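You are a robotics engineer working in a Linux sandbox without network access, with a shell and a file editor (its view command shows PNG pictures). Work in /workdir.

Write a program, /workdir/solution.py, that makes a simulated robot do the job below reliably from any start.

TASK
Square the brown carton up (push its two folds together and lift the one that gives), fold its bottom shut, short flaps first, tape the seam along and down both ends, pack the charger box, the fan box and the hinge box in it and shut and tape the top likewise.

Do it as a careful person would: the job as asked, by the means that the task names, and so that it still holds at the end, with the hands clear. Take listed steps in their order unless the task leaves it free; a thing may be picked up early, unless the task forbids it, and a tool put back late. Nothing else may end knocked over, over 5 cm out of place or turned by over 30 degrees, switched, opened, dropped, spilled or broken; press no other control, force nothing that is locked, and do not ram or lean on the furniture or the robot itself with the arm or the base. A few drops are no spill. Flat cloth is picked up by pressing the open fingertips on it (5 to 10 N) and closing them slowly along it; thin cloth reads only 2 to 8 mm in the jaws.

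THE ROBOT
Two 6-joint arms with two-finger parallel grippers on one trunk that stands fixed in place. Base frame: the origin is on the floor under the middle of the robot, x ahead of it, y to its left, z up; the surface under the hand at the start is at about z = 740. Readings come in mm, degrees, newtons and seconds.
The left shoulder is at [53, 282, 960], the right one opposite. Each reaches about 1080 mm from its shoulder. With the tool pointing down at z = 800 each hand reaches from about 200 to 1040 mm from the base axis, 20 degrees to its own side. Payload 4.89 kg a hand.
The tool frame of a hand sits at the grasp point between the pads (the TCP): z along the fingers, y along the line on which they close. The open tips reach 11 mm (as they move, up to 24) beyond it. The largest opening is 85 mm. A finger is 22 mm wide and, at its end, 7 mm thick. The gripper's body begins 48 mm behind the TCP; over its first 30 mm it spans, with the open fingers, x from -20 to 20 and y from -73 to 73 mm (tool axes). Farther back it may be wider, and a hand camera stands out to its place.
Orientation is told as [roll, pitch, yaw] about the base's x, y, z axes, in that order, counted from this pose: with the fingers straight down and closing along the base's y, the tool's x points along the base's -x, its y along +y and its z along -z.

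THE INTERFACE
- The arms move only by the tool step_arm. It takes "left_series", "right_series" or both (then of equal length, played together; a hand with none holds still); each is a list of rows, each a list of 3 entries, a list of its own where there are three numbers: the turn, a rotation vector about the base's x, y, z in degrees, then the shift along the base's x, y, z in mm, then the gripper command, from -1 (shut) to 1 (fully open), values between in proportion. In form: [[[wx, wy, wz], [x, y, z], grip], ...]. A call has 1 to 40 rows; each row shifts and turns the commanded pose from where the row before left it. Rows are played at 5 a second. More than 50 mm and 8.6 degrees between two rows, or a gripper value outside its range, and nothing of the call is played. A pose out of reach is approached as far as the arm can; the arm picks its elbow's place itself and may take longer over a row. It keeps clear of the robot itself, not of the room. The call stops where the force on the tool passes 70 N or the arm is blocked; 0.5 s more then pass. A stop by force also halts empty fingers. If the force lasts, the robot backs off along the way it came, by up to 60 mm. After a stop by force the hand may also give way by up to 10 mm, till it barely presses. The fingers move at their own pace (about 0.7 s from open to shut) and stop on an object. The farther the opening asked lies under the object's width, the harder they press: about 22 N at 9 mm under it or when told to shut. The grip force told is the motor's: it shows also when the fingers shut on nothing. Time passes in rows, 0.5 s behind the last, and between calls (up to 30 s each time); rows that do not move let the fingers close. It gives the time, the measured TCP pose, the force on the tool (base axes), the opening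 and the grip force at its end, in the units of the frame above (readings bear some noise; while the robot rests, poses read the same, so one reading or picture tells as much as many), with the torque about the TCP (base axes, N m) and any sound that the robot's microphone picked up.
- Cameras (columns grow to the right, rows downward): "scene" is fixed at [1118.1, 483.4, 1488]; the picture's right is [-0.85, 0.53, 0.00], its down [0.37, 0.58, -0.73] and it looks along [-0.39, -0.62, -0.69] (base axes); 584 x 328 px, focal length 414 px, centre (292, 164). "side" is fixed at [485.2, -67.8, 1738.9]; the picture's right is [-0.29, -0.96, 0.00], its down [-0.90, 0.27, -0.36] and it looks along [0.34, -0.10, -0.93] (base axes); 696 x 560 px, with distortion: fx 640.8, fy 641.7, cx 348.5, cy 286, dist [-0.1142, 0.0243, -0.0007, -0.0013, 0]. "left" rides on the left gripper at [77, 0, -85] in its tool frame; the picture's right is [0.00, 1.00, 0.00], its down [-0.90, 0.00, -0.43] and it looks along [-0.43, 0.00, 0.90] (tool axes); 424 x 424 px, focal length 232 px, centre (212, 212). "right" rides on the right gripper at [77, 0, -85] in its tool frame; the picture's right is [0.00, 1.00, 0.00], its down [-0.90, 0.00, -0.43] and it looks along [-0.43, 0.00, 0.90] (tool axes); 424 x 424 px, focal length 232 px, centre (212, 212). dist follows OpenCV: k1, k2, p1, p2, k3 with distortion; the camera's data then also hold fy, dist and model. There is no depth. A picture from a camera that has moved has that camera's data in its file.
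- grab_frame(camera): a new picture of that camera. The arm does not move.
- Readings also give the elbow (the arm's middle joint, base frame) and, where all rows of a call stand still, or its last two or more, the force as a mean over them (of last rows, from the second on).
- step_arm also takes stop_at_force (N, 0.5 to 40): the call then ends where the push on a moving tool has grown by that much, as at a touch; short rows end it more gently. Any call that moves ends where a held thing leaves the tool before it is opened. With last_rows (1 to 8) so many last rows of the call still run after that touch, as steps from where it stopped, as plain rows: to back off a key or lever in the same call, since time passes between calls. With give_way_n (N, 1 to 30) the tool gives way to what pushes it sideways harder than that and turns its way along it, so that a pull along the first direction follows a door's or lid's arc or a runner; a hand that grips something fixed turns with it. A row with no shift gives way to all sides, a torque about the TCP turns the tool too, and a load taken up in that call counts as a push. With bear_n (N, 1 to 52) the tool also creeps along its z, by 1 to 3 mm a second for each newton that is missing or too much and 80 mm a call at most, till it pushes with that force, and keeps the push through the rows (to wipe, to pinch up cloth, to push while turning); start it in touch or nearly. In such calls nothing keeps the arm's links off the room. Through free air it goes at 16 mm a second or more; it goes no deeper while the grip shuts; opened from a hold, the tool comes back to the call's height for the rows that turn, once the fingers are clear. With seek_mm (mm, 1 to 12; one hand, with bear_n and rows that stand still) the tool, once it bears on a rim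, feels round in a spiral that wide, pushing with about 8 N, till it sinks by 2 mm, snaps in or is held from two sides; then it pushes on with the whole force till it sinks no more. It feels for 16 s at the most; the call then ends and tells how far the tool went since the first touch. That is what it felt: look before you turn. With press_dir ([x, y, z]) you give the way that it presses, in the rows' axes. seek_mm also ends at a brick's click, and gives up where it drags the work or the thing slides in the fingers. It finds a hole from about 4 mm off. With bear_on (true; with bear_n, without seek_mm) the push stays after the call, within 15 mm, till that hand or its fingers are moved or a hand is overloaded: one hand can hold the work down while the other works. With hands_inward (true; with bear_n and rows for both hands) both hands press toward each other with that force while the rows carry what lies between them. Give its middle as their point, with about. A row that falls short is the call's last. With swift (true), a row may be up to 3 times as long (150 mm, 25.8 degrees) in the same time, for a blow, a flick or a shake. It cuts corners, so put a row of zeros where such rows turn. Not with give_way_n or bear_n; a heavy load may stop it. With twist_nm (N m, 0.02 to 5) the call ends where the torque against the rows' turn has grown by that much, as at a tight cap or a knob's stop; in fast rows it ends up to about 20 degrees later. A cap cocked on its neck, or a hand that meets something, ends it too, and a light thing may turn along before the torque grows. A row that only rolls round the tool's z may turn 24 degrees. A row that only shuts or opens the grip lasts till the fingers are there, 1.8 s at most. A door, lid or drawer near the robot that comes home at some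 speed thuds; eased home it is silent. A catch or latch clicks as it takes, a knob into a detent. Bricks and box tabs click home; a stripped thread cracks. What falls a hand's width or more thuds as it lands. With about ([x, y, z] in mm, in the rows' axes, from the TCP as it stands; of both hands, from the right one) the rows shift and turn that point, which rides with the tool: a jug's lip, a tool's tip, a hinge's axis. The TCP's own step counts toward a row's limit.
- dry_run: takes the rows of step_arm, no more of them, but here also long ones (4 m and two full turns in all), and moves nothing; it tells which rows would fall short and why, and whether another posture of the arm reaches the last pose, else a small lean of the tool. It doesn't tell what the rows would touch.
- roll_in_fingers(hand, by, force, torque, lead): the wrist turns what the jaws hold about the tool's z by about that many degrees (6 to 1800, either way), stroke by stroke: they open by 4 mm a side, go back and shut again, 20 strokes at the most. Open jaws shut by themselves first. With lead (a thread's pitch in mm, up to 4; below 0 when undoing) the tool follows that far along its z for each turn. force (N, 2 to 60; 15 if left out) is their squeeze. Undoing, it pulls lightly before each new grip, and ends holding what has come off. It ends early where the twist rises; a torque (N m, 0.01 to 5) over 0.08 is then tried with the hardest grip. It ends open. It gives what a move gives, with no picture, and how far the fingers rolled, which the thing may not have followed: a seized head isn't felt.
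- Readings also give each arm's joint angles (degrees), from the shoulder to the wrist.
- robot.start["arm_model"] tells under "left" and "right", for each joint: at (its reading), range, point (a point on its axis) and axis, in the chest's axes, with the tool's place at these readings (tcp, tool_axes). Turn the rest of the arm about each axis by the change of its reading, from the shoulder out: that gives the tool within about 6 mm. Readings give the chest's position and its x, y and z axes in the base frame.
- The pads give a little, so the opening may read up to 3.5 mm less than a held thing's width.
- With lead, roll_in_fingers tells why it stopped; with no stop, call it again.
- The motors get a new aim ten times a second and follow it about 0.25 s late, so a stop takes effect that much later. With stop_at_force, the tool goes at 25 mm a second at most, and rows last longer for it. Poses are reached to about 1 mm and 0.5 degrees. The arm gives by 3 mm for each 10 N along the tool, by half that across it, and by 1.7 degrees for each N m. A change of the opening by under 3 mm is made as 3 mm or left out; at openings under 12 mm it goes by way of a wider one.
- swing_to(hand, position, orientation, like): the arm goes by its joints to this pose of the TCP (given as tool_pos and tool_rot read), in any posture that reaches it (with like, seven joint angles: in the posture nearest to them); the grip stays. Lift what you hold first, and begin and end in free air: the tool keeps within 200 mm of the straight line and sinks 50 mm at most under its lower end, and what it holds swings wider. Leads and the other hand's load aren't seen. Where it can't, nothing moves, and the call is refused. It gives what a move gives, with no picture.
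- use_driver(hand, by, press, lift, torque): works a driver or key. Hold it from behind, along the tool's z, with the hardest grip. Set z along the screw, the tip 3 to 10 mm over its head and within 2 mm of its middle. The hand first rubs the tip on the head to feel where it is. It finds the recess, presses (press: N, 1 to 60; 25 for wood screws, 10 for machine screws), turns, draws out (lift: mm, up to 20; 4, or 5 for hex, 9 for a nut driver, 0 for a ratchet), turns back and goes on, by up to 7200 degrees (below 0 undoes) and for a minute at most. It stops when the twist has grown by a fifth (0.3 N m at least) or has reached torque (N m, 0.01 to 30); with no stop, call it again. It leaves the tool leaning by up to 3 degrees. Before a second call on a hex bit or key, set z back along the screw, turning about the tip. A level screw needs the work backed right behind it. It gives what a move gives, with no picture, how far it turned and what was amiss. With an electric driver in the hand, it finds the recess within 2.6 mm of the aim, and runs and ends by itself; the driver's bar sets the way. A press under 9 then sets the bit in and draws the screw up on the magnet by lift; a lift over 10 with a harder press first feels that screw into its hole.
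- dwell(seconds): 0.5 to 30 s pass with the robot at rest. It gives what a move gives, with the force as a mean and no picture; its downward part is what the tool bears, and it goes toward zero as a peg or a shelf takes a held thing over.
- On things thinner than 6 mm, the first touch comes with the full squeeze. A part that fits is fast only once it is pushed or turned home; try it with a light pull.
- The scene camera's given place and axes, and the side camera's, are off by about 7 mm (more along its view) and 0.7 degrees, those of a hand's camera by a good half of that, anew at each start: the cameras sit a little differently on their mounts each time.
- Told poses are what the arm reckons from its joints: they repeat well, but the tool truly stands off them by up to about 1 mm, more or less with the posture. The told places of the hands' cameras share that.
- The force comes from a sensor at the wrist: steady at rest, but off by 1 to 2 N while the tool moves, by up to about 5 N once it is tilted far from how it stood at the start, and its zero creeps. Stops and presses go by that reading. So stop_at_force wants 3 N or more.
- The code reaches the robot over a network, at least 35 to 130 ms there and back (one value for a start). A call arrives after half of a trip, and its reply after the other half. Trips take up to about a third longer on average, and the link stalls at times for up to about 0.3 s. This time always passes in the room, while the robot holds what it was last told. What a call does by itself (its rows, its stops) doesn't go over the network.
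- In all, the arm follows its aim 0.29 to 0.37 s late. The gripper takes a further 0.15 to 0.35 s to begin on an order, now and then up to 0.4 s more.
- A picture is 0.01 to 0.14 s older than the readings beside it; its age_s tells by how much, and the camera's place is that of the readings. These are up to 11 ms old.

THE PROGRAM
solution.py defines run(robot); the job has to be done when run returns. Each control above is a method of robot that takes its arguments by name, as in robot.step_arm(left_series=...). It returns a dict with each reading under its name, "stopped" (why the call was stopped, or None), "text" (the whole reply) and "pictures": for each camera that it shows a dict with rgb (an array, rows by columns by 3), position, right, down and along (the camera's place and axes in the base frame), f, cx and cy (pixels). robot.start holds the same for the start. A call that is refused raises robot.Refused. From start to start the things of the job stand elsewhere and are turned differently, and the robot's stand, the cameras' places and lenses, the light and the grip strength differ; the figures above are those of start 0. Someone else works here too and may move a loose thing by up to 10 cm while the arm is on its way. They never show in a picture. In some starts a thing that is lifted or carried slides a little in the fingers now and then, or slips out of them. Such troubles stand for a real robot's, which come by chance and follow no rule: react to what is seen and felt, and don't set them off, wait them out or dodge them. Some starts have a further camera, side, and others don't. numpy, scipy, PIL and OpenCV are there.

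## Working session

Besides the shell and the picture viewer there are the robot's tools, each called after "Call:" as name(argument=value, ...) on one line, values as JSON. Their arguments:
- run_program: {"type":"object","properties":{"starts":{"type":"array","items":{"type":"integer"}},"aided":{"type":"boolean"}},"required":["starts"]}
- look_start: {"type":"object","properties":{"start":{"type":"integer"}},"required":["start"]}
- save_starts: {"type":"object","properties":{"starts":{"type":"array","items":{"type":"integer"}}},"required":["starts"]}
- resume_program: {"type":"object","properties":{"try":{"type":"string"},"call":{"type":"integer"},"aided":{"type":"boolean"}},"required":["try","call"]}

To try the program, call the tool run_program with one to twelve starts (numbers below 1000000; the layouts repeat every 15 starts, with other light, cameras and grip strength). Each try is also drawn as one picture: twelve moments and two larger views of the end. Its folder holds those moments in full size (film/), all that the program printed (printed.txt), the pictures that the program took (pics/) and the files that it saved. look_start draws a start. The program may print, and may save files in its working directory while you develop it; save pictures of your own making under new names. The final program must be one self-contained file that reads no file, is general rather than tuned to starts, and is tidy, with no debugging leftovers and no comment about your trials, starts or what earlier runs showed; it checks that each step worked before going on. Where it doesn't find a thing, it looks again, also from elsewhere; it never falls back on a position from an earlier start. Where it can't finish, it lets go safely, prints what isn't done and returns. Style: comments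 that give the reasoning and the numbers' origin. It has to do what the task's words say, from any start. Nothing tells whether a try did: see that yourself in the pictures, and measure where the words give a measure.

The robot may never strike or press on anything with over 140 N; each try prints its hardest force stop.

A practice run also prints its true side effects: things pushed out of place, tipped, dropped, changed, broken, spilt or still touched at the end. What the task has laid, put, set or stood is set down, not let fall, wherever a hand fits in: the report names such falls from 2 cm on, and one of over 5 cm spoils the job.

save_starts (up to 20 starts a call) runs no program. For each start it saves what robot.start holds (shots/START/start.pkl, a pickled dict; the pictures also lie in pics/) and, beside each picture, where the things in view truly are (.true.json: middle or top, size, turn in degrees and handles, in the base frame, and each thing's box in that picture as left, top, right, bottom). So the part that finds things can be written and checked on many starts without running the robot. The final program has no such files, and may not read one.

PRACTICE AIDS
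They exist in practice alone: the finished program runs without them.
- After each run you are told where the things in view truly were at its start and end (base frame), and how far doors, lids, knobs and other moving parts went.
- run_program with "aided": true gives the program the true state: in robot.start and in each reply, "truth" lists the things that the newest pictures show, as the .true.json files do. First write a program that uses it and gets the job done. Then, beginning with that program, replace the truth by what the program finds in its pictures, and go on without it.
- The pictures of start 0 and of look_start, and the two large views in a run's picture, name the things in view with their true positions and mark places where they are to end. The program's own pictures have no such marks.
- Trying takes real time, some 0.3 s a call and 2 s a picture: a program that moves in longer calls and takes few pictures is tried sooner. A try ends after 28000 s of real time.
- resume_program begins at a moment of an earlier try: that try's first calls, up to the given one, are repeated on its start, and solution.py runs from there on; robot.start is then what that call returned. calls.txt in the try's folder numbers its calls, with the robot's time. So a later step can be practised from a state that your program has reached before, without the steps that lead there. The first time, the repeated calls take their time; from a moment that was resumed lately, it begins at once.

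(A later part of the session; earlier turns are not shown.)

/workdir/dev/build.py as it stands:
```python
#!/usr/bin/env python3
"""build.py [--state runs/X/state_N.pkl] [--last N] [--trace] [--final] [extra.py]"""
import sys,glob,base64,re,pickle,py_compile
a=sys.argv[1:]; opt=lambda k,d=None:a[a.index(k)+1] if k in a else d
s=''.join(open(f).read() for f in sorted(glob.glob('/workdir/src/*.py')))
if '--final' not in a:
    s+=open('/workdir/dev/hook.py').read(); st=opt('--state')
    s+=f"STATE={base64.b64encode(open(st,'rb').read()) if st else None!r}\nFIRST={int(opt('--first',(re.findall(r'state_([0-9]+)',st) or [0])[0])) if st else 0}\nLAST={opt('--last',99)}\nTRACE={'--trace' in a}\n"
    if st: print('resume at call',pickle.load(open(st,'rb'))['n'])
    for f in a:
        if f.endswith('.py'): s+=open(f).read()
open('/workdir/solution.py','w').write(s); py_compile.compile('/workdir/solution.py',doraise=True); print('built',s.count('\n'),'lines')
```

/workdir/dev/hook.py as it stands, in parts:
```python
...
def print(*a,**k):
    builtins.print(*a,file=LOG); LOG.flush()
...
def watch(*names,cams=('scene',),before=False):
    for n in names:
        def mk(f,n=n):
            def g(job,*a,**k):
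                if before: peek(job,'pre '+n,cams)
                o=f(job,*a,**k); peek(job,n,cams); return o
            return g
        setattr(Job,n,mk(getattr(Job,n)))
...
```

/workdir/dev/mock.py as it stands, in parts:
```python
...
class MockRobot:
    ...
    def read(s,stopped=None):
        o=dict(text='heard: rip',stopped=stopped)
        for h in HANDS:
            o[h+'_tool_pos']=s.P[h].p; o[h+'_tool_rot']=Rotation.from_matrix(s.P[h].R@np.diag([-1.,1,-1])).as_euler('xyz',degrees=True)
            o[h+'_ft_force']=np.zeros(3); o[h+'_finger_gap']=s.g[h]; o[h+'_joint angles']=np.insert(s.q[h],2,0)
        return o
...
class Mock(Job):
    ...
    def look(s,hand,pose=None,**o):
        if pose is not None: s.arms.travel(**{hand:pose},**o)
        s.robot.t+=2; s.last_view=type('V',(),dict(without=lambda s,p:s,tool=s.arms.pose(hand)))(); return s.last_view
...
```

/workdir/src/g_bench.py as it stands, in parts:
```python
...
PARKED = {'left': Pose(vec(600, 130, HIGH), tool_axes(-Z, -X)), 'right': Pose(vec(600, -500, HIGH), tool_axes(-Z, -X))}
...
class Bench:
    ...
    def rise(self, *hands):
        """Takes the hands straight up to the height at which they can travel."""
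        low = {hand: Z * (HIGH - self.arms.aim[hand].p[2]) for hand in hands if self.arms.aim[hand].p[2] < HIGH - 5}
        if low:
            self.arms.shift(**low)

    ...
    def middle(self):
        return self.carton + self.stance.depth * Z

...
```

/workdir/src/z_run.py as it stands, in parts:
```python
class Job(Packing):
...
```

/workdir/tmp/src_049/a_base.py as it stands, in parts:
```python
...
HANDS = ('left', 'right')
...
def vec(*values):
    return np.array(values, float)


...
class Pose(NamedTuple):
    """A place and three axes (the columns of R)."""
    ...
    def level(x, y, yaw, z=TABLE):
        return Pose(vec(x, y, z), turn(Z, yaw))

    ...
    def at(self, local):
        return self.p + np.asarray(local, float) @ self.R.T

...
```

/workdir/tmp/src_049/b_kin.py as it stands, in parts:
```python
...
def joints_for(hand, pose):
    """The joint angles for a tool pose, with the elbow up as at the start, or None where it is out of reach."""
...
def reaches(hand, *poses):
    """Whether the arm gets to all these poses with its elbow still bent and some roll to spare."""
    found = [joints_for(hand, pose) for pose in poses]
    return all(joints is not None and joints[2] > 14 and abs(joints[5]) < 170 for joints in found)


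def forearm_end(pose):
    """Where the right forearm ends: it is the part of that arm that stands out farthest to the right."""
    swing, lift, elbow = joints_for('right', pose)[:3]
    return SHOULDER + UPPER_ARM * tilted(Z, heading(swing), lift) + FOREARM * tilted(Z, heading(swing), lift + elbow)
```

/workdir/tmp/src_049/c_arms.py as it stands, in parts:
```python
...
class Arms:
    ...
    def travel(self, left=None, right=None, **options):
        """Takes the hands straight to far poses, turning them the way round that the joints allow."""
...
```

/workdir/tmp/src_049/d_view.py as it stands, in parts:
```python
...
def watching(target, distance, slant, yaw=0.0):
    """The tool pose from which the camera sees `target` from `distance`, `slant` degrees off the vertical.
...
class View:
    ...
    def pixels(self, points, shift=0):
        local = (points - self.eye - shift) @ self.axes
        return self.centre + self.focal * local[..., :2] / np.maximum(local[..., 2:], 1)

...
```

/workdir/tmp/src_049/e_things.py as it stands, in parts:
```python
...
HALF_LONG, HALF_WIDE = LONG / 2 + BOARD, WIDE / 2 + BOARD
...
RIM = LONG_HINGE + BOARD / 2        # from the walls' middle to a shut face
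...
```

View /workdir/runs/049_start17/film.png

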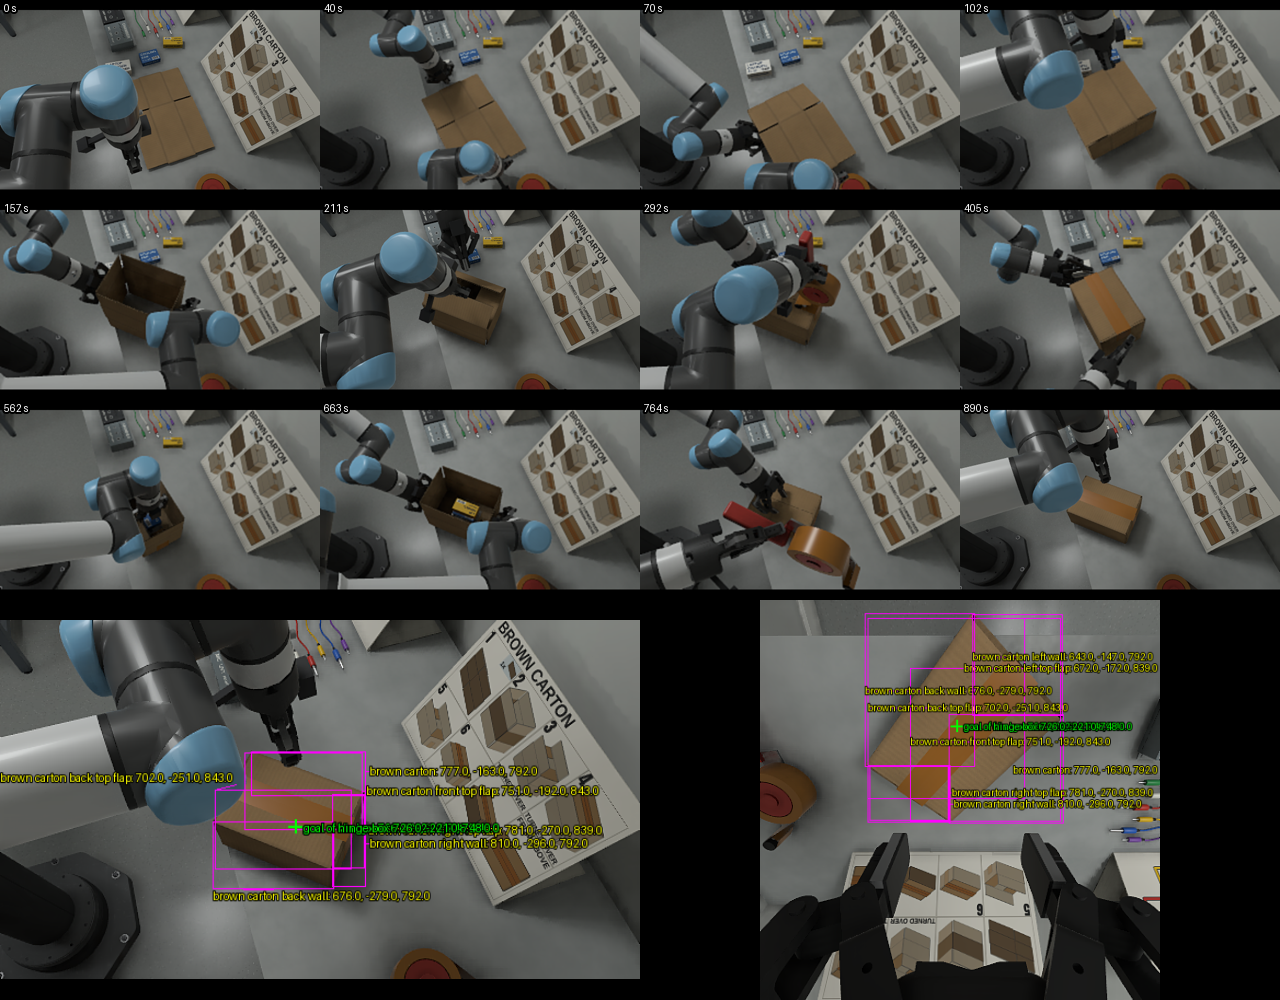

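```bash
cd /workdir && cat > tmp/x.py <<'E'
watch('tuck_short_flaps','hold_short_flaps',cams=('scene',))
def inspect(job):
    m=job.middle()
    for hand,side in (('left',-1),('right',1)):
        job.rise(*HANDS); job.arms.travel(**PARKED)
        t=m.at((side*HALF_LONG,0,0)); y0=m.yaw+(180 if side>0 else 0)
        for d,sl,off in [(d,sl,off) for off in (0,-20,20,-40,40,-55) for sl in (45,35) for d in (260,300)]:
            p=watching(t,d,sl,y0+off)
            if reaches(hand,p) and p.p[2]>860 and (hand=='left' or forearm_end(p)[1]>-690 and p.p[0]<job.back-10):
                job.arms.travel(**{hand:Pose(vec(*p.p[:2],max(p.p[2],1000)),p.R)}); v=job.look(hand,p)
                img=job.robot.pic['rgb'][:,:,::-1]
                u,w=np.meshgrid(np.arange(-90,90,.5),np.arange(65,-65,-.5))
                px=v.pixels(m.at(np.dstack([np.full_like(u,side*HALF_LONG),u,w]))).astype(np.float32)
                cv2.imwrite(f'end_{hand}.png',cv2.remap(np.ascontiguousarray(img),px[...,0],px[...,1],cv2.INTER_CUBIC)); print('inspected',hand,d,sl,off); break
    job.rise(*HANDS)
_steps=Job.steps
Job.steps=lambda job:_steps(job)+[('inspect',lambda:inspect(job))]
E
python3 dev/build.py tmp/x.py; cat > tmp/t.py <<'E'
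exec(open('dev/v.py').read())
for x in (725,775):
  m=Pose.level(x,-225,-42)+RIM*Z
  for hand,side in (('left',-1),('right',1)):
    t=m.at((side*HALF_LONG,0,0)); y0=m.yaw+(180 if side>0 else 0)
    for d,sl,off in [(d,sl,off) for off in (0,-20,20,-40,40,-55) for sl in (45,35) for d in (260,300)]:
        p=watching(t,d,sl,y0+off)
        if reaches(hand,p) and p.p[2]>860 and (hand=='left' or forearm_end(p)[1]>-690 and p.p[0]<x+250): print(hand,d,sl,off,p.p,joints_for(hand,Pose(vec(*p.p[:2],max(p.p[2],1000)),p.R))); break
E
python3 tmp/t.py
```

```text
built 1729 lines
left 260 45 0 [ 587.8 -101.4  954. ] [ 32.3  24.   98.9 159.   84.3  -7.8]
right 260 35 0 [ 840.6 -329.1  964. ] [  -7.7   63.6   10.7   51.9   75.4 -148.6]
left 260 45 0 [ 637.8 -101.4  954. ] [ 29.9  28.2  92.2 156.4  82.8  -9.8]
right 260 35 -20 [ 879.  -338.1  964. ] [  -9.8   66.2    6.8   56.    69.3 -130.9]
```

```bash
cd /workdir; ls; ls src dev tmp | head -100; wc -l src/*.py solution.py; cat tmp/x.py
```

```text
__pycache__
dev
pics
runs
shots
solution.py
src
start0
tmp
dev:
base.py
build.py
cam.py
col.py
col2.py
crop.py
e1.py
e10.py
e2.py
e3.py
e4.py
e5.py
e6.py
e7.py
e8.py
e9.py
gunlib.py
hook.py
job.py
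kin.py
kin_num.py
lay.py
m.py
mk.sh
mo.py
mock.py
off.py
p1.py
sub.py
t1.py
t2.py
v.py

src:
a_base.py
b_kin.py
c_arms.py
d_view.py
e_things.py
f_poses.py
g_bench.py
h_square.py
i_turn.py
j_fold.py
k_tape.py
l_pack.py
z_run.py

tmp:
a.png
b.png
e_open.py
ed.py
g8.py
guns.pkl
k.py
layouts.pkl
m1.txt
m2.txt
m_left.png
m_right.png
m_scene.png
m_side.png
mock_0.txt
mock_12.txt
mock_4.txt
mock_7.txt
mock_8.txt
mont.py
sc0.png
sc1.png
sc10.png
sc11.png
sc12.png
sc13.png
sc14.png
sc2.png
sc3.png
sc4.png
sc5.png
sc6.png
sc7.png
sc8.png
sc9.png
src_044
src_049
t.py
tt.py
x.py
   125 src/a_base.py
    57 src/b_kin.py
   119 src/c_arms.py
   154 src/d_view.py
   165 src/e_things.py
   118 src/f_poses.py
   121 src/g_bench.py
   179 src/h_square.py
   113 src/i_turn.py
    94 src/j_fold.py
   163 src/k_tape.py
   140 src/l_pack.py
    49 src/z_run.py
  1729 solution.py
  3326 total
watch('tuck_short_flaps','hold_short_flaps',cams=('scene',))
def inspect(job):
    m=job.middle()
    for hand,side in (('left',-1),('right',1)):
        job.rise(*HANDS); job.arms.travel(**PARKED)
        t=m.at((side*HALF_LONG,0,0)); y0=m.yaw+(180 if side>0 else 0)
        for d,sl,off in [(d,sl,off) for off in (0,-20,20,-40,40,-55) for sl in (45,35) for d in (260,300)]:
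            p=watching(t,d,sl,y0+off)
            if reaches(hand,p) and p.p[2]>860 and (hand=='left' or forearm_end(p)[1]>-690 and p.p[0]<job.back-10):
                job.arms.travel(**{hand:Pose(vec(*p.p[:2],max(p.p[2],1000)),p.R)}); v=job.look(hand,p)
                img=job.robot.pic['rgb'][:,:,::-1]
                u,w=np.meshgrid(np.arange(-90,90,.5),np.arange(65,-65,-.5))
                px=v.pixels(m.at(np.dstack([np.full_like(u,side*HALF_LONG),u,w]))).astype(np.float32)
                cv2.imwrite(f'end_{hand}.png',cv2.remap(np.ascontiguousarray(img),px[...,0],px[...,1],cv2.INTER_CUBIC)); print('inspected',hand,d,sl,off); break
    job.rise(*HANDS)
_steps=Job.steps
Job.steps=lambda job:_steps(job)+[('inspect',lambda:inspect(job))]
```

```bash
cd /workdir; cat src/a_base.py src/b_kin.py src/c_arms.py src/d_view.py
```

```text
"""Square up the flat carton, close and tape its bottom, pack the three boxes, close and tape its top.

Units are mm, degrees and newtons, in the robot's base frame.  Things are found with the two hand
cameras by fitting their outlines; heights and the last millimetres come from the wrist's force.
"""
import contextlib
import copy
import functools
import itertools
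import re
from typing import NamedTuple

import cv2
import numpy as np
from scipy.optimize import minimize
from scipy.spatial.transform import Rotation

X, Y, Z = np.eye(3)
HANDS = ('left', 'right')
TABLE = 740.0                       # height of the bench, from the task


class Trouble(Exception):
    """A step has not worked."""


# ---------------------------------------------------------------- geometry

def vec(*values):
    return np.array(values, float)


def unit(v):
    return v / np.linalg.norm(v)


def cos_sin(degrees):
    return np.cos(np.radians(degrees)), np.sin(np.radians(degrees))


def heading(yaw):
    """The level direction at this yaw."""
    return vec(*cos_sin(yaw), 0)


def yaw_of(direction):
    return np.degrees(np.arctan2(direction[1], direction[0]))


def wrap(degrees, period=360):
    return (degrees + period / 2) % period - period / 2


def turn(axis, degrees):
    return Rotation.from_rotvec(unit(axis) * np.radians(degrees)).as_matrix()


def turn_between(R0, R1):
    """The rotation vector, in degrees, that takes R0 to R1."""
    return np.degrees(Rotation.from_matrix(R1 @ R0.T).as_rotvec())


def tilted(direction, toward, degrees):
    """A direction leant by so many degrees toward another one, square to it."""
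    c, s = cos_sin(degrees)
    return direction * c + toward * s


def tool_axes(fingers, camera_side):
    """Tool axes with z along `fingers` and x, where the camera stands out, toward `camera_side`."""
    z = unit(fingers)
    x = unit(camera_side - z * (camera_side @ z))
    return np.column_stack([x, np.cross(z, x), z])


def cuboid(low, high):
    return np.array([(x, y, z) for x in (low[0], high[0]) for y in (low[1], high[1]) for z in (low[2], high[2])], float)


class Pose(NamedTuple):
    """A place and three axes (the columns of R)."""
    p: np.ndarray
    R: np.ndarray

    @staticmethod
    def level(x, y, yaw, z=TABLE):
        return Pose(vec(x, y, z), turn(Z, yaw))

    @staticmethod
    def placing(local, point, R):
        """The pose with axes R whose own point `local` lies at `point`."""
        return Pose(point - R @ local, R)

    def __add__(self, shift):
        return Pose(self.p + shift, self.R)

    def __sub__(self, shift):
        return Pose(self.p - shift, self.R)

    def __matmul__(self, inner):
        return Pose(self.at(inner.p), self.R @ inner.R)

    def at(self, local):
        return self.p + np.asarray(local, float) @ self.R.T

    def local(self, point):
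        return (point - self.p) @ self.R

    def inverse(self):
        return Pose(-self.p @ self.R, self.R.T)

    @property
    def yaw(self):
        return yaw_of(self.R[:, 0])


def best_near(score, start, steps):
    """The arguments near `start` at which `score` is highest; `steps` gives their scales."""
    best, steps = np.array(start, float), np.array(steps, float)
    for scale in (1.0, 0.3):                # the second round gets out of a collapsed simplex
        simplex = np.vstack([np.zeros(len(best)), np.eye(len(best)) * scale])
        found = minimize(lambda k: -score(best + k * steps), simplex[0], method='Nelder-Mead',
                         options=dict(initial_simplex=simplex, xatol=0.02, fatol=np.inf, maxfev=400))
        best = best + found.x * steps
    return best


# ---------------------------------------------------------------- the arms' reach

# Lengths and joint ranges are those of robot.start["arm_model"], for the right arm; the left one is its mirror image.
SHOULDER = vec(60, -420, 960)
UPPER_ARM, FOREARM, WRIST_ASIDE, WRIST_LINK, HAND_LENGTH = 425.0, 392.0, 134.0, 100.0, 242.0
JOINT_LOW, JOINT_HIGH = vec(-170, -95, 2, -66, -170, -175), vec(170, 112, 164, 273, 170, 175)


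def as_right(hand, pose):
    mirror = np.diag([1.0, 1.0 if hand == 'right' else -1.0, 1.0])
    return Pose(mirror @ pose.p, mirror @ pose.R @ mirror)


def tool_turn(hand, joints):
    """The tool's axes at these joint angles."""
    swing, lift, elbow, bend, tilt, roll = joints
    ahead, aside = heading(swing), heading(swing + 90)
    link = tilted(Z, ahead, lift + elbow - bend + 90)
    z = tilted(aside, np.cross(aside, link), tilt)
    return as_right(hand, Pose(np.zeros(3), tool_axes(z, tilted(-link, np.cross(link, z), roll)))).R


def joints_for(hand, pose):
    """The joint angles for a tool pose, with the elbow up as at the start, or None where it is out of reach."""
    p, R = as_right(hand, pose)
    z = R[:, 2]
    wrist = p - HAND_LENGTH * z - SHOULDER
    radius = np.hypot(*wrist[:2])
    if radius <= WRIST_ASIDE:
        return None
    swing = yaw_of(wrist) - np.degrees(np.arcsin(WRIST_ASIDE / radius))
    ahead, aside = heading(swing), heading(swing + 90)
    link = unit(np.cross(z, aside))
    out, up = (wrist - WRIST_LINK * link) @ ahead, (wrist - WRIST_LINK * link)[2]
    cosine = (out ** 2 + up ** 2 - UPPER_ARM ** 2 - FOREARM ** 2) / (2 * UPPER_ARM * FOREARM)
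    if abs(cosine) > 1:
        return None
    elbow = np.degrees(np.arccos(cosine))
    lift = yaw_of((up, out)) - yaw_of(vec(UPPER_ARM, 0) + FOREARM * vec(*cos_sin(elbow)))
    bend = wrap(lift + elbow + 90 - yaw_of((link[2], link @ ahead)) - 104) + 104
    joints = vec(swing, lift, elbow, bend, yaw_of((z @ aside, z @ np.cross(aside, link))),
                 yaw_of((-R[:, 0] @ link, R[:, 0] @ np.cross(link, z))))
    return joints if np.all((joints >= JOINT_LOW) & (joints <= JOINT_HIGH)) else None


def reaches(hand, *poses):
    """Whether the arm gets to all these poses with its elbow still bent and some roll to spare."""
    found = [joints_for(hand, pose) for pose in poses]
    return all(joints is not None and joints[2] > 14 and abs(joints[5]) < 170 for joints in found)


def forearm_end(pose):
    """Where the right forearm ends: it is the part of that arm that stands out farthest to the right."""
    swing, lift, elbow = joints_for('right', pose)[:3]
    return SHOULDER + UPPER_ARM * tilted(Z, heading(swing), lift) + FOREARM * tilted(Z, heading(swing), lift + elbow)


# ---------------------------------------------------------------- moving

OPEN, SHUT = 85.0, 0.0


def tip_length(gap):
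    """How far the fingertips stand beyond the TCP: they swing forward as they close."""
    return float(np.interp(gap, (0, 20, 40, 60, 75, 85), (23.8, 23.6, 22.3, 19.0, 15.0, 11.0)))


class Arms:
    """Turns wanted poses into the rows of step_arm, which count from the pose last commanded."""

    def __init__(self, robot):
        self.robot, self.reading = robot, robot.start
        self.gap = dict.fromkeys(HANDS, OPEN)
        self.aim = {hand: self.pose(hand) for hand in HANDS}
        self.holding = False        # whether the right hand has something in its fingers
        self.heard = ''

    def pose(self, hand):
        axes = Rotation.from_euler('xyz', self.reading[hand + '_tool_rot'], degrees=True).as_matrix()
        return Pose(vec(*self.reading[hand + '_tool_pos']), axes @ np.diag([-1.0, 1.0, -1.0]))

    def force(self, hand):
        return vec(*self.reading[hand + '_ft_force'])

    def opening(self, hand):
        return self.reading[hand + '_finger_gap']

    def note(self, reading):
        self.reading = reading
        self.heard += ''.join(line for line in reading['text'].splitlines() if line.startswith('heard'))

    def settle(self, *free_hands):
        """Lets the arms come to rest, and counts the next moves of hands that touch nothing from where they are."""
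        self.note(self.robot.dwell(seconds=0.5))
        for hand in free_hands:
            self.aim[hand] = self.pose(hand)

    def course(self, paths, step, swing):
        """One pose a row for each hand, on straight legs that the hands pass together."""
        course = {hand: [self.aim[hand]] for hand in paths}
        for poses in zip(*paths.values()):
            legs = {hand: (course[hand][-1], turn_between(course[hand][-1].R, pose.R), pose.p) for hand, pose in zip(paths, poses)}
            count = max(int(np.ceil(max(np.linalg.norm(spin) / swing, np.linalg.norm(end - start.p) / step, 0.01)))
                        for start, spin, end in legs.values())
            for hand, (start, spin, end) in legs.items():
                course[hand] += [Pose(start.p + (end - start.p) * share, Rotation.from_rotvec(np.radians(spin * share)).as_matrix() @ start.R)
                                 for share in np.arange(1, count + 1) / count]
        return course

    def move(self, step=48.0, swing=8.4, still=0, touch=None, left=None, right=None, **options):
        """Moves the hands together through their poses (one, or a list each), `step` mm and `swing` degrees a row.

        With `touch` the move ends where the force grows by so much; the result tells whether it did.
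        """
        course = self.course({hand: [path] if isinstance(path, Pose) else list(path)
                              for hand, path in zip(HANDS, (left, right)) if path is not None}, step, swing)
        rows = {}
        for hand, poses in course.items():
            grip = float(np.clip(self.gap[hand] / OPEN * 2 - 1, -1, 1))
            rows[hand] = [[turn_between(a.R, b.R).tolist(), (b.p - a.p).tolist(), grip] for a, b in zip(poses, poses[1:])]
            rows[hand] += [[[0, 0, 0], [0, 0, 0], grip]] * still
        stops = {'stop_at_force': touch} if touch else {}
        for first in range(0, max(map(len, rows.values())), 40):
            self.note(self.robot.step_arm(**{hand + '_series': rows[hand][first:first + 40] for hand in rows}, **stops, **options))
            stopped, text = self.reading['stopped'], self.reading['text']
            if not stopped and 'bear_n' not in options and any(float(mm) > 12 for mm in re.findall(r'short by ([\d.]+) mm', text)):
                stopped = 'a pose is out of reach'
            if not stopped:
                continue
            self.aim = {hand: self.pose(hand) for hand in HANDS}     # a stop relaxes both hands
            if touch and 'as was asked' in stopped:
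                return True
            if 'left the tool' not in stopped:
                raise Trouble(stopped)
            if self.holding and 'right hand' in stopped:
                self.holding = False
                raise Trouble('the thing has slipped out of the fingers')
            # Fingers that card has pressed apart count as holding it; after such a stop the move goes on.
            row = first + int(re.search(r'row (\d+)', stopped)[1])
            return self.move(step, swing, still, touch, **{hand: poses[min(row, len(poses) - 1):] for hand, poses in course.items()}, **options)
        for hand, poses in course.items():
            strayed = 'bear_n' in options or f'{hand} hand out of reach' in self.reading['text']
            self.aim[hand] = self.pose(hand) if strayed else poses[-1]
        return False

    def approach(self, touch=12, **paths):
        """A move through what should be free air close to things: it ends at a touch."""
        if self.move(touch=touch, **paths):
            raise Trouble('something is in the way')

    def shift(self, left=None, right=None, **options):
        """Moves the hands straight by these vectors."""
        return self.move(**{hand: self.aim[hand] + by for hand, by in zip(HANDS, (left, right)) if by is not None}, **options)

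    def travel(self, left=None, right=None, **options):
        """Takes the hands straight to far poses, turning them the way round that the joints allow."""
        goals = {hand: goal for hand, goal in zip(HANDS, (left, right)) if goal is not None}
        ends = {}
        for hand, goal in goals.items():
            ends[hand] = np.delete(self.reading[hand + '_joint angles'], 2), joints_for(hand, goal)
            if ends[hand][1] is None:
                raise Trouble(f'a pose is out of the {hand} hand\'s reach')
        count = int(max(max(np.abs(end - start).max() / 7, np.linalg.norm(goals[hand].p - self.aim[hand].p) / 45)
                        for hand, (start, end) in ends.items())) + 1
        return self.move(**{hand: [Pose(p, tool_turn(hand, joints)) for p, joints in
                                   zip(np.linspace(self.aim[hand].p, goals[hand].p, count + 1)[1:],
                                       np.linspace(start, end, count + 1)[1:])]
                            for hand, (start, end) in ends.items()}, **options)

    def grip(self, gap):
        """Sets the right hand's opening and waits for the fingers."""
        self.gap['right'], self.holding = gap, False
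        self.shift(right=np.zeros(3), still=3)
        self.holding = gap < self.opening('right') - 4


# ---------------------------------------------------------------- pictures

CAMERA_AT = vec(77, 0, -85)         # in the tool frame, from the task
CAMERA_AXES = tool_axes(vec(-0.43, 0, 0.9027), X)

# Colours as (log red/green, log blue/green) against the grey of the bench, and the spread of hue allowed.
COLOURS = {'brown': ((0.25, -0.32), 20), 'red': ((0.90, -0.08), 22),
           'yellow': ((0.15, -1.10), 13), 'blue': ((-0.50, 0.46), 22)}


def watching(target, distance, slant, yaw=0.0):
    """The tool pose from which the camera sees `target` from `distance`, `slant` degrees off the vertical.

    The camera aims 17 degrees past it, since the fingers fill the lower part of the picture.
    """
    ahead = heading(yaw)
    axes = tool_axes(tilted(-Z, ahead, slant + 17), -ahead) @ CAMERA_AXES.T
    return Pose.placing(CAMERA_AT, target - distance * tilted(-Z, ahead, slant), axes)


def tool_of(picture):
    """The pose of the tool that carries the camera."""
    axes = np.column_stack([-vec(*picture['down']), picture['right'], picture['along']]) @ CAMERA_AXES.T
    return Pose.placing(CAMERA_AT, vec(*picture['position']), axes)


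class View:
    """A hand camera's picture, with the camera's true place and its colour cast taken out."""
    FINE = 3                                # outlines are drawn at a third of a pixel

    def __init__(self, picture, shift=np.zeros(3), cast=None):
        self.axes = np.column_stack([picture[k] for k in ('right', 'down', 'along')]).astype(float)
        self.tool = tool_of(picture)
        self.eye = self.tool.at(CAMERA_AT + shift)
        self.focal, self.centre = picture['f'], vec(picture['cx'], picture['cy']) - 0.5
        log = np.log(cv2.GaussianBlur(picture['rgb'].astype(np.float32), (0, 0), 0.6) + 4)
        chroma = log[..., [0, 2]] - log[..., [1]]
        self.bright = log[..., 1]
        plain = (self.bright > np.log(60)) & (np.linalg.norm(chroma - (0 if cast is None else cast), axis=2) < 0.25)
        self.cast = np.median(chroma[plain], axis=0) if cast is None else cast
        self.chroma = chroma - self.cast
        self.grey = np.median(self.bright[plain]) if plain.mean() > 0.05 else np.median(self.bright)
        # The grippers are black: wide patches under 45 % of the bench's brightness hide what is behind.
        dark = (log.max(axis=2) < self.grey - 0.8) & (np.linalg.norm(self.chroma, axis=2) < 0.22)
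        self.hidden = cv2.dilate(cv2.morphologyEx(dark.astype(np.uint8), cv2.MORPH_OPEN, np.ones((7, 7))),
                                 np.ones((5, 5))) > 0

    def pixels(self, points, shift=0):
        local = (points - self.eye - shift) @ self.axes
        return self.centre + self.focal * local[..., :2] / np.maximum(local[..., 2:], 1)

    def without(self, part):
        """This view, leaving out of account what a convex part, given by its corners, covers."""
        view, mask = copy.copy(self), self.hidden.astype(np.uint8)
        cv2.fillConvexPoly(mask, cv2.convexHull(np.round(self.pixels(part)).astype(np.int32)), 1)
        view.hidden = mask > 0
        return view

    def sample(self, image, pixels, outside=0.0):
        u, v = np.moveaxis(np.atleast_3d(pixels.astype(np.float32).T).T, -1, 0)
        return cv2.remap(image, u, v, cv2.INTER_LINEAR, borderValue=float(outside))

    def likenesses(self, colour):
        """Maps that are +1 where the picture has this colour, -1 where not, and 0 where nothing is seen.

        White card is 15 to 50 % brighter than the bench, as the light falls, so it gets a map for each of
        several levels.  A closing takes the print off the small boxes.
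        """
        def unprinted(image):
            return cv2.morphologyEx(image, cv2.MORPH_CLOSE, np.ones((11, 11)))

        if colour == 'white':
            over = np.where(np.linalg.norm(self.chroma, axis=2) < 0.15, self.bright - self.grey, -0.3)
            maps = [(unprinted(over.astype(np.float32)) - level) / 0.05 for level in np.arange(0, 0.5, 0.08)]
        else:
            chroma, spread = COLOURS[colour]
            share = self.chroma @ np.float32(chroma) / np.dot(chroma, chroma)
            hue = np.degrees(np.arctan2(self.chroma[..., 1], self.chroma[..., 0]))
            share[np.abs(wrap(hue - yaw_of(chroma))) > spread] = 0
            maps = [4 * (unprinted(share) if colour in ('yellow', 'blue') else share) - 2]
        return [np.where(self.hidden, 0, likeness.clip(-1, 1)).astype(np.float32) for likeness in maps]

    def from_above(self, image, low, high, z, step, outside=0.0):
        """The image as a map of the level z: rows run along x and columns along y from `low`."""
        x, y = np.meshgrid(np.arange(low[0], high[0], step), np.arange(low[1], high[1], step), indexing='ij')
        return self.sample(image, self.pixels(np.dstack([x, y, np.full_like(x, z, float)])), outside)

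    def outline(self, parts, corner, shape):
        """The silhouette of convex parts, each given by its corners, in a window of fine pixels."""
        mask = np.zeros(shape, np.uint8)
        for part in parts:
            fine = (self.pixels(part) - corner + 0.5) * self.FINE - 0.5
            cv2.fillConvexPoly(mask, cv2.convexHull(np.round(fine.clip(-2e4, 2e4) * 16).astype(np.int32)), 1, shift=4)
        return mask

    def fit(self, likeness, model, start, steps, in_sight=0.3):
        """Moves model(arguments), a list of convex parts, till it covers the colour best.

        Gives the arguments and how well they agree with the picture: the colour's mean likeness inside
        the silhouette less that in a rim round it, halved, so 1 at best.  It is less where under the share
        `in_sight` of the silhouette is seen.
        """
        def covered(arguments):
            mask = self.outline(model(arguments), low, window.shape)
            return cv2.mean(window, mask)[0] * cv2.countNonZero(mask)

        best, size = np.array(start, float), likeness.shape[::-1]
        for _ in range(4):                  # a round sees only 40 pixels beyond the outline it starts from
            before = self.pixels(np.vstack(model(best)))
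            low = np.clip(before.min(axis=0) - 40, 0, size).astype(int)
            high = np.clip(before.max(axis=0) + 40, 0, size).astype(int)
            if np.any(high - low < 8):
                return best, 0.0
            window = cv2.resize(likeness[low[1]:high[1], low[0]:high[0]], None, fx=self.FINE, fy=self.FINE)
            best = best_near(covered, best, steps)
            if np.abs(self.pixels(np.vstack(model(best))) - before).max() < 20:
                break
        inside = self.outline(model(best), low, window.shape)
        rim = cv2.dilate(inside, np.ones((9 * self.FINE,) * 2)) - cv2.dilate(inside, np.ones((3 * self.FINE,) * 2))
        seen = (window != 0).astype(np.uint8)
        agreement = (cv2.mean(window, inside & seen)[0] - cv2.mean(window, rim & seen)[0]) / 2
        return best, agreement * min(1, cv2.mean(seen, inside)[0] / in_sight)


def camera_shift(pictures):
    """How far a camera truly sits from its told place, in tool axes, from pictures of its own open pads.

    A pad's dark face is 21 by 37 mm, lies 42.6 off the middle and ends 11 beyond the TCP; its grey back is
    5 thick.  At 11 cm a pixel is half a millimetre, so these edges give the place to about a millimetre.
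    """
    view = View(pictures[0])
    tool = view.tool
    points, to_light = [], []
    for side in (vec(1, 1, 1), vec(1, -1, 1)):
        for start, end, lighter in (((10.5, 43.6, 11), (10.5, 48.6, 11), Z), ((8, 42.6, 11), (-8, 42.6, 11), Z - Y),
                                    ((-10.5, 42.6, 6), (-10.5, 42.6, -22), -Y), ((10.5, 44.3, 8), (10.5, 44.3, -22), Y),
                                    ((10.5, 44.6, -26.3), (10.5, 48.6, -26.3), Z)):
            a, b, beside = view.pixels(tool.at(np.array([start, end, start + lighter]) * side))
            normal = unit(vec(b[1] - a[1], a[0] - b[0]))
            points += list(tool.at(np.linspace(start, end, 12) * side))
            to_light += [normal * np.sign(normal @ (beside - a))] * 12
    points, to_light = np.array(points), np.array(to_light)
    bright = np.mean([View(picture).bright for picture in pictures], axis=0)    # the pads stay, the room blurs

    def contrast(shift, *reaches):
        pixels = view.pixels(points, tool.R @ shift)
        return sum(np.tanh(2 * (view.sample(bright, pixels + k * to_light) - view.sample(bright, pixels - k * to_light))).mean()
                   for k in reaches)

    grid = [CAMERA_AXES @ vec(x, y, z) for x in range(-12, 13, 2) for y in range(-12, 13, 2) for z in range(-27, 28, 3)]
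    shift = best_near(lambda s: contrast(s, 1, 2.5), max(grid, key=lambda s: contrast(s, 3)), (1, 1, 2))
    return best_near(lambda s: contrast(s, 0.8), shift, (0.3, 0.3, 0.5)) - vec(0.6, 0, 0.6)   # blur widens the pads
```

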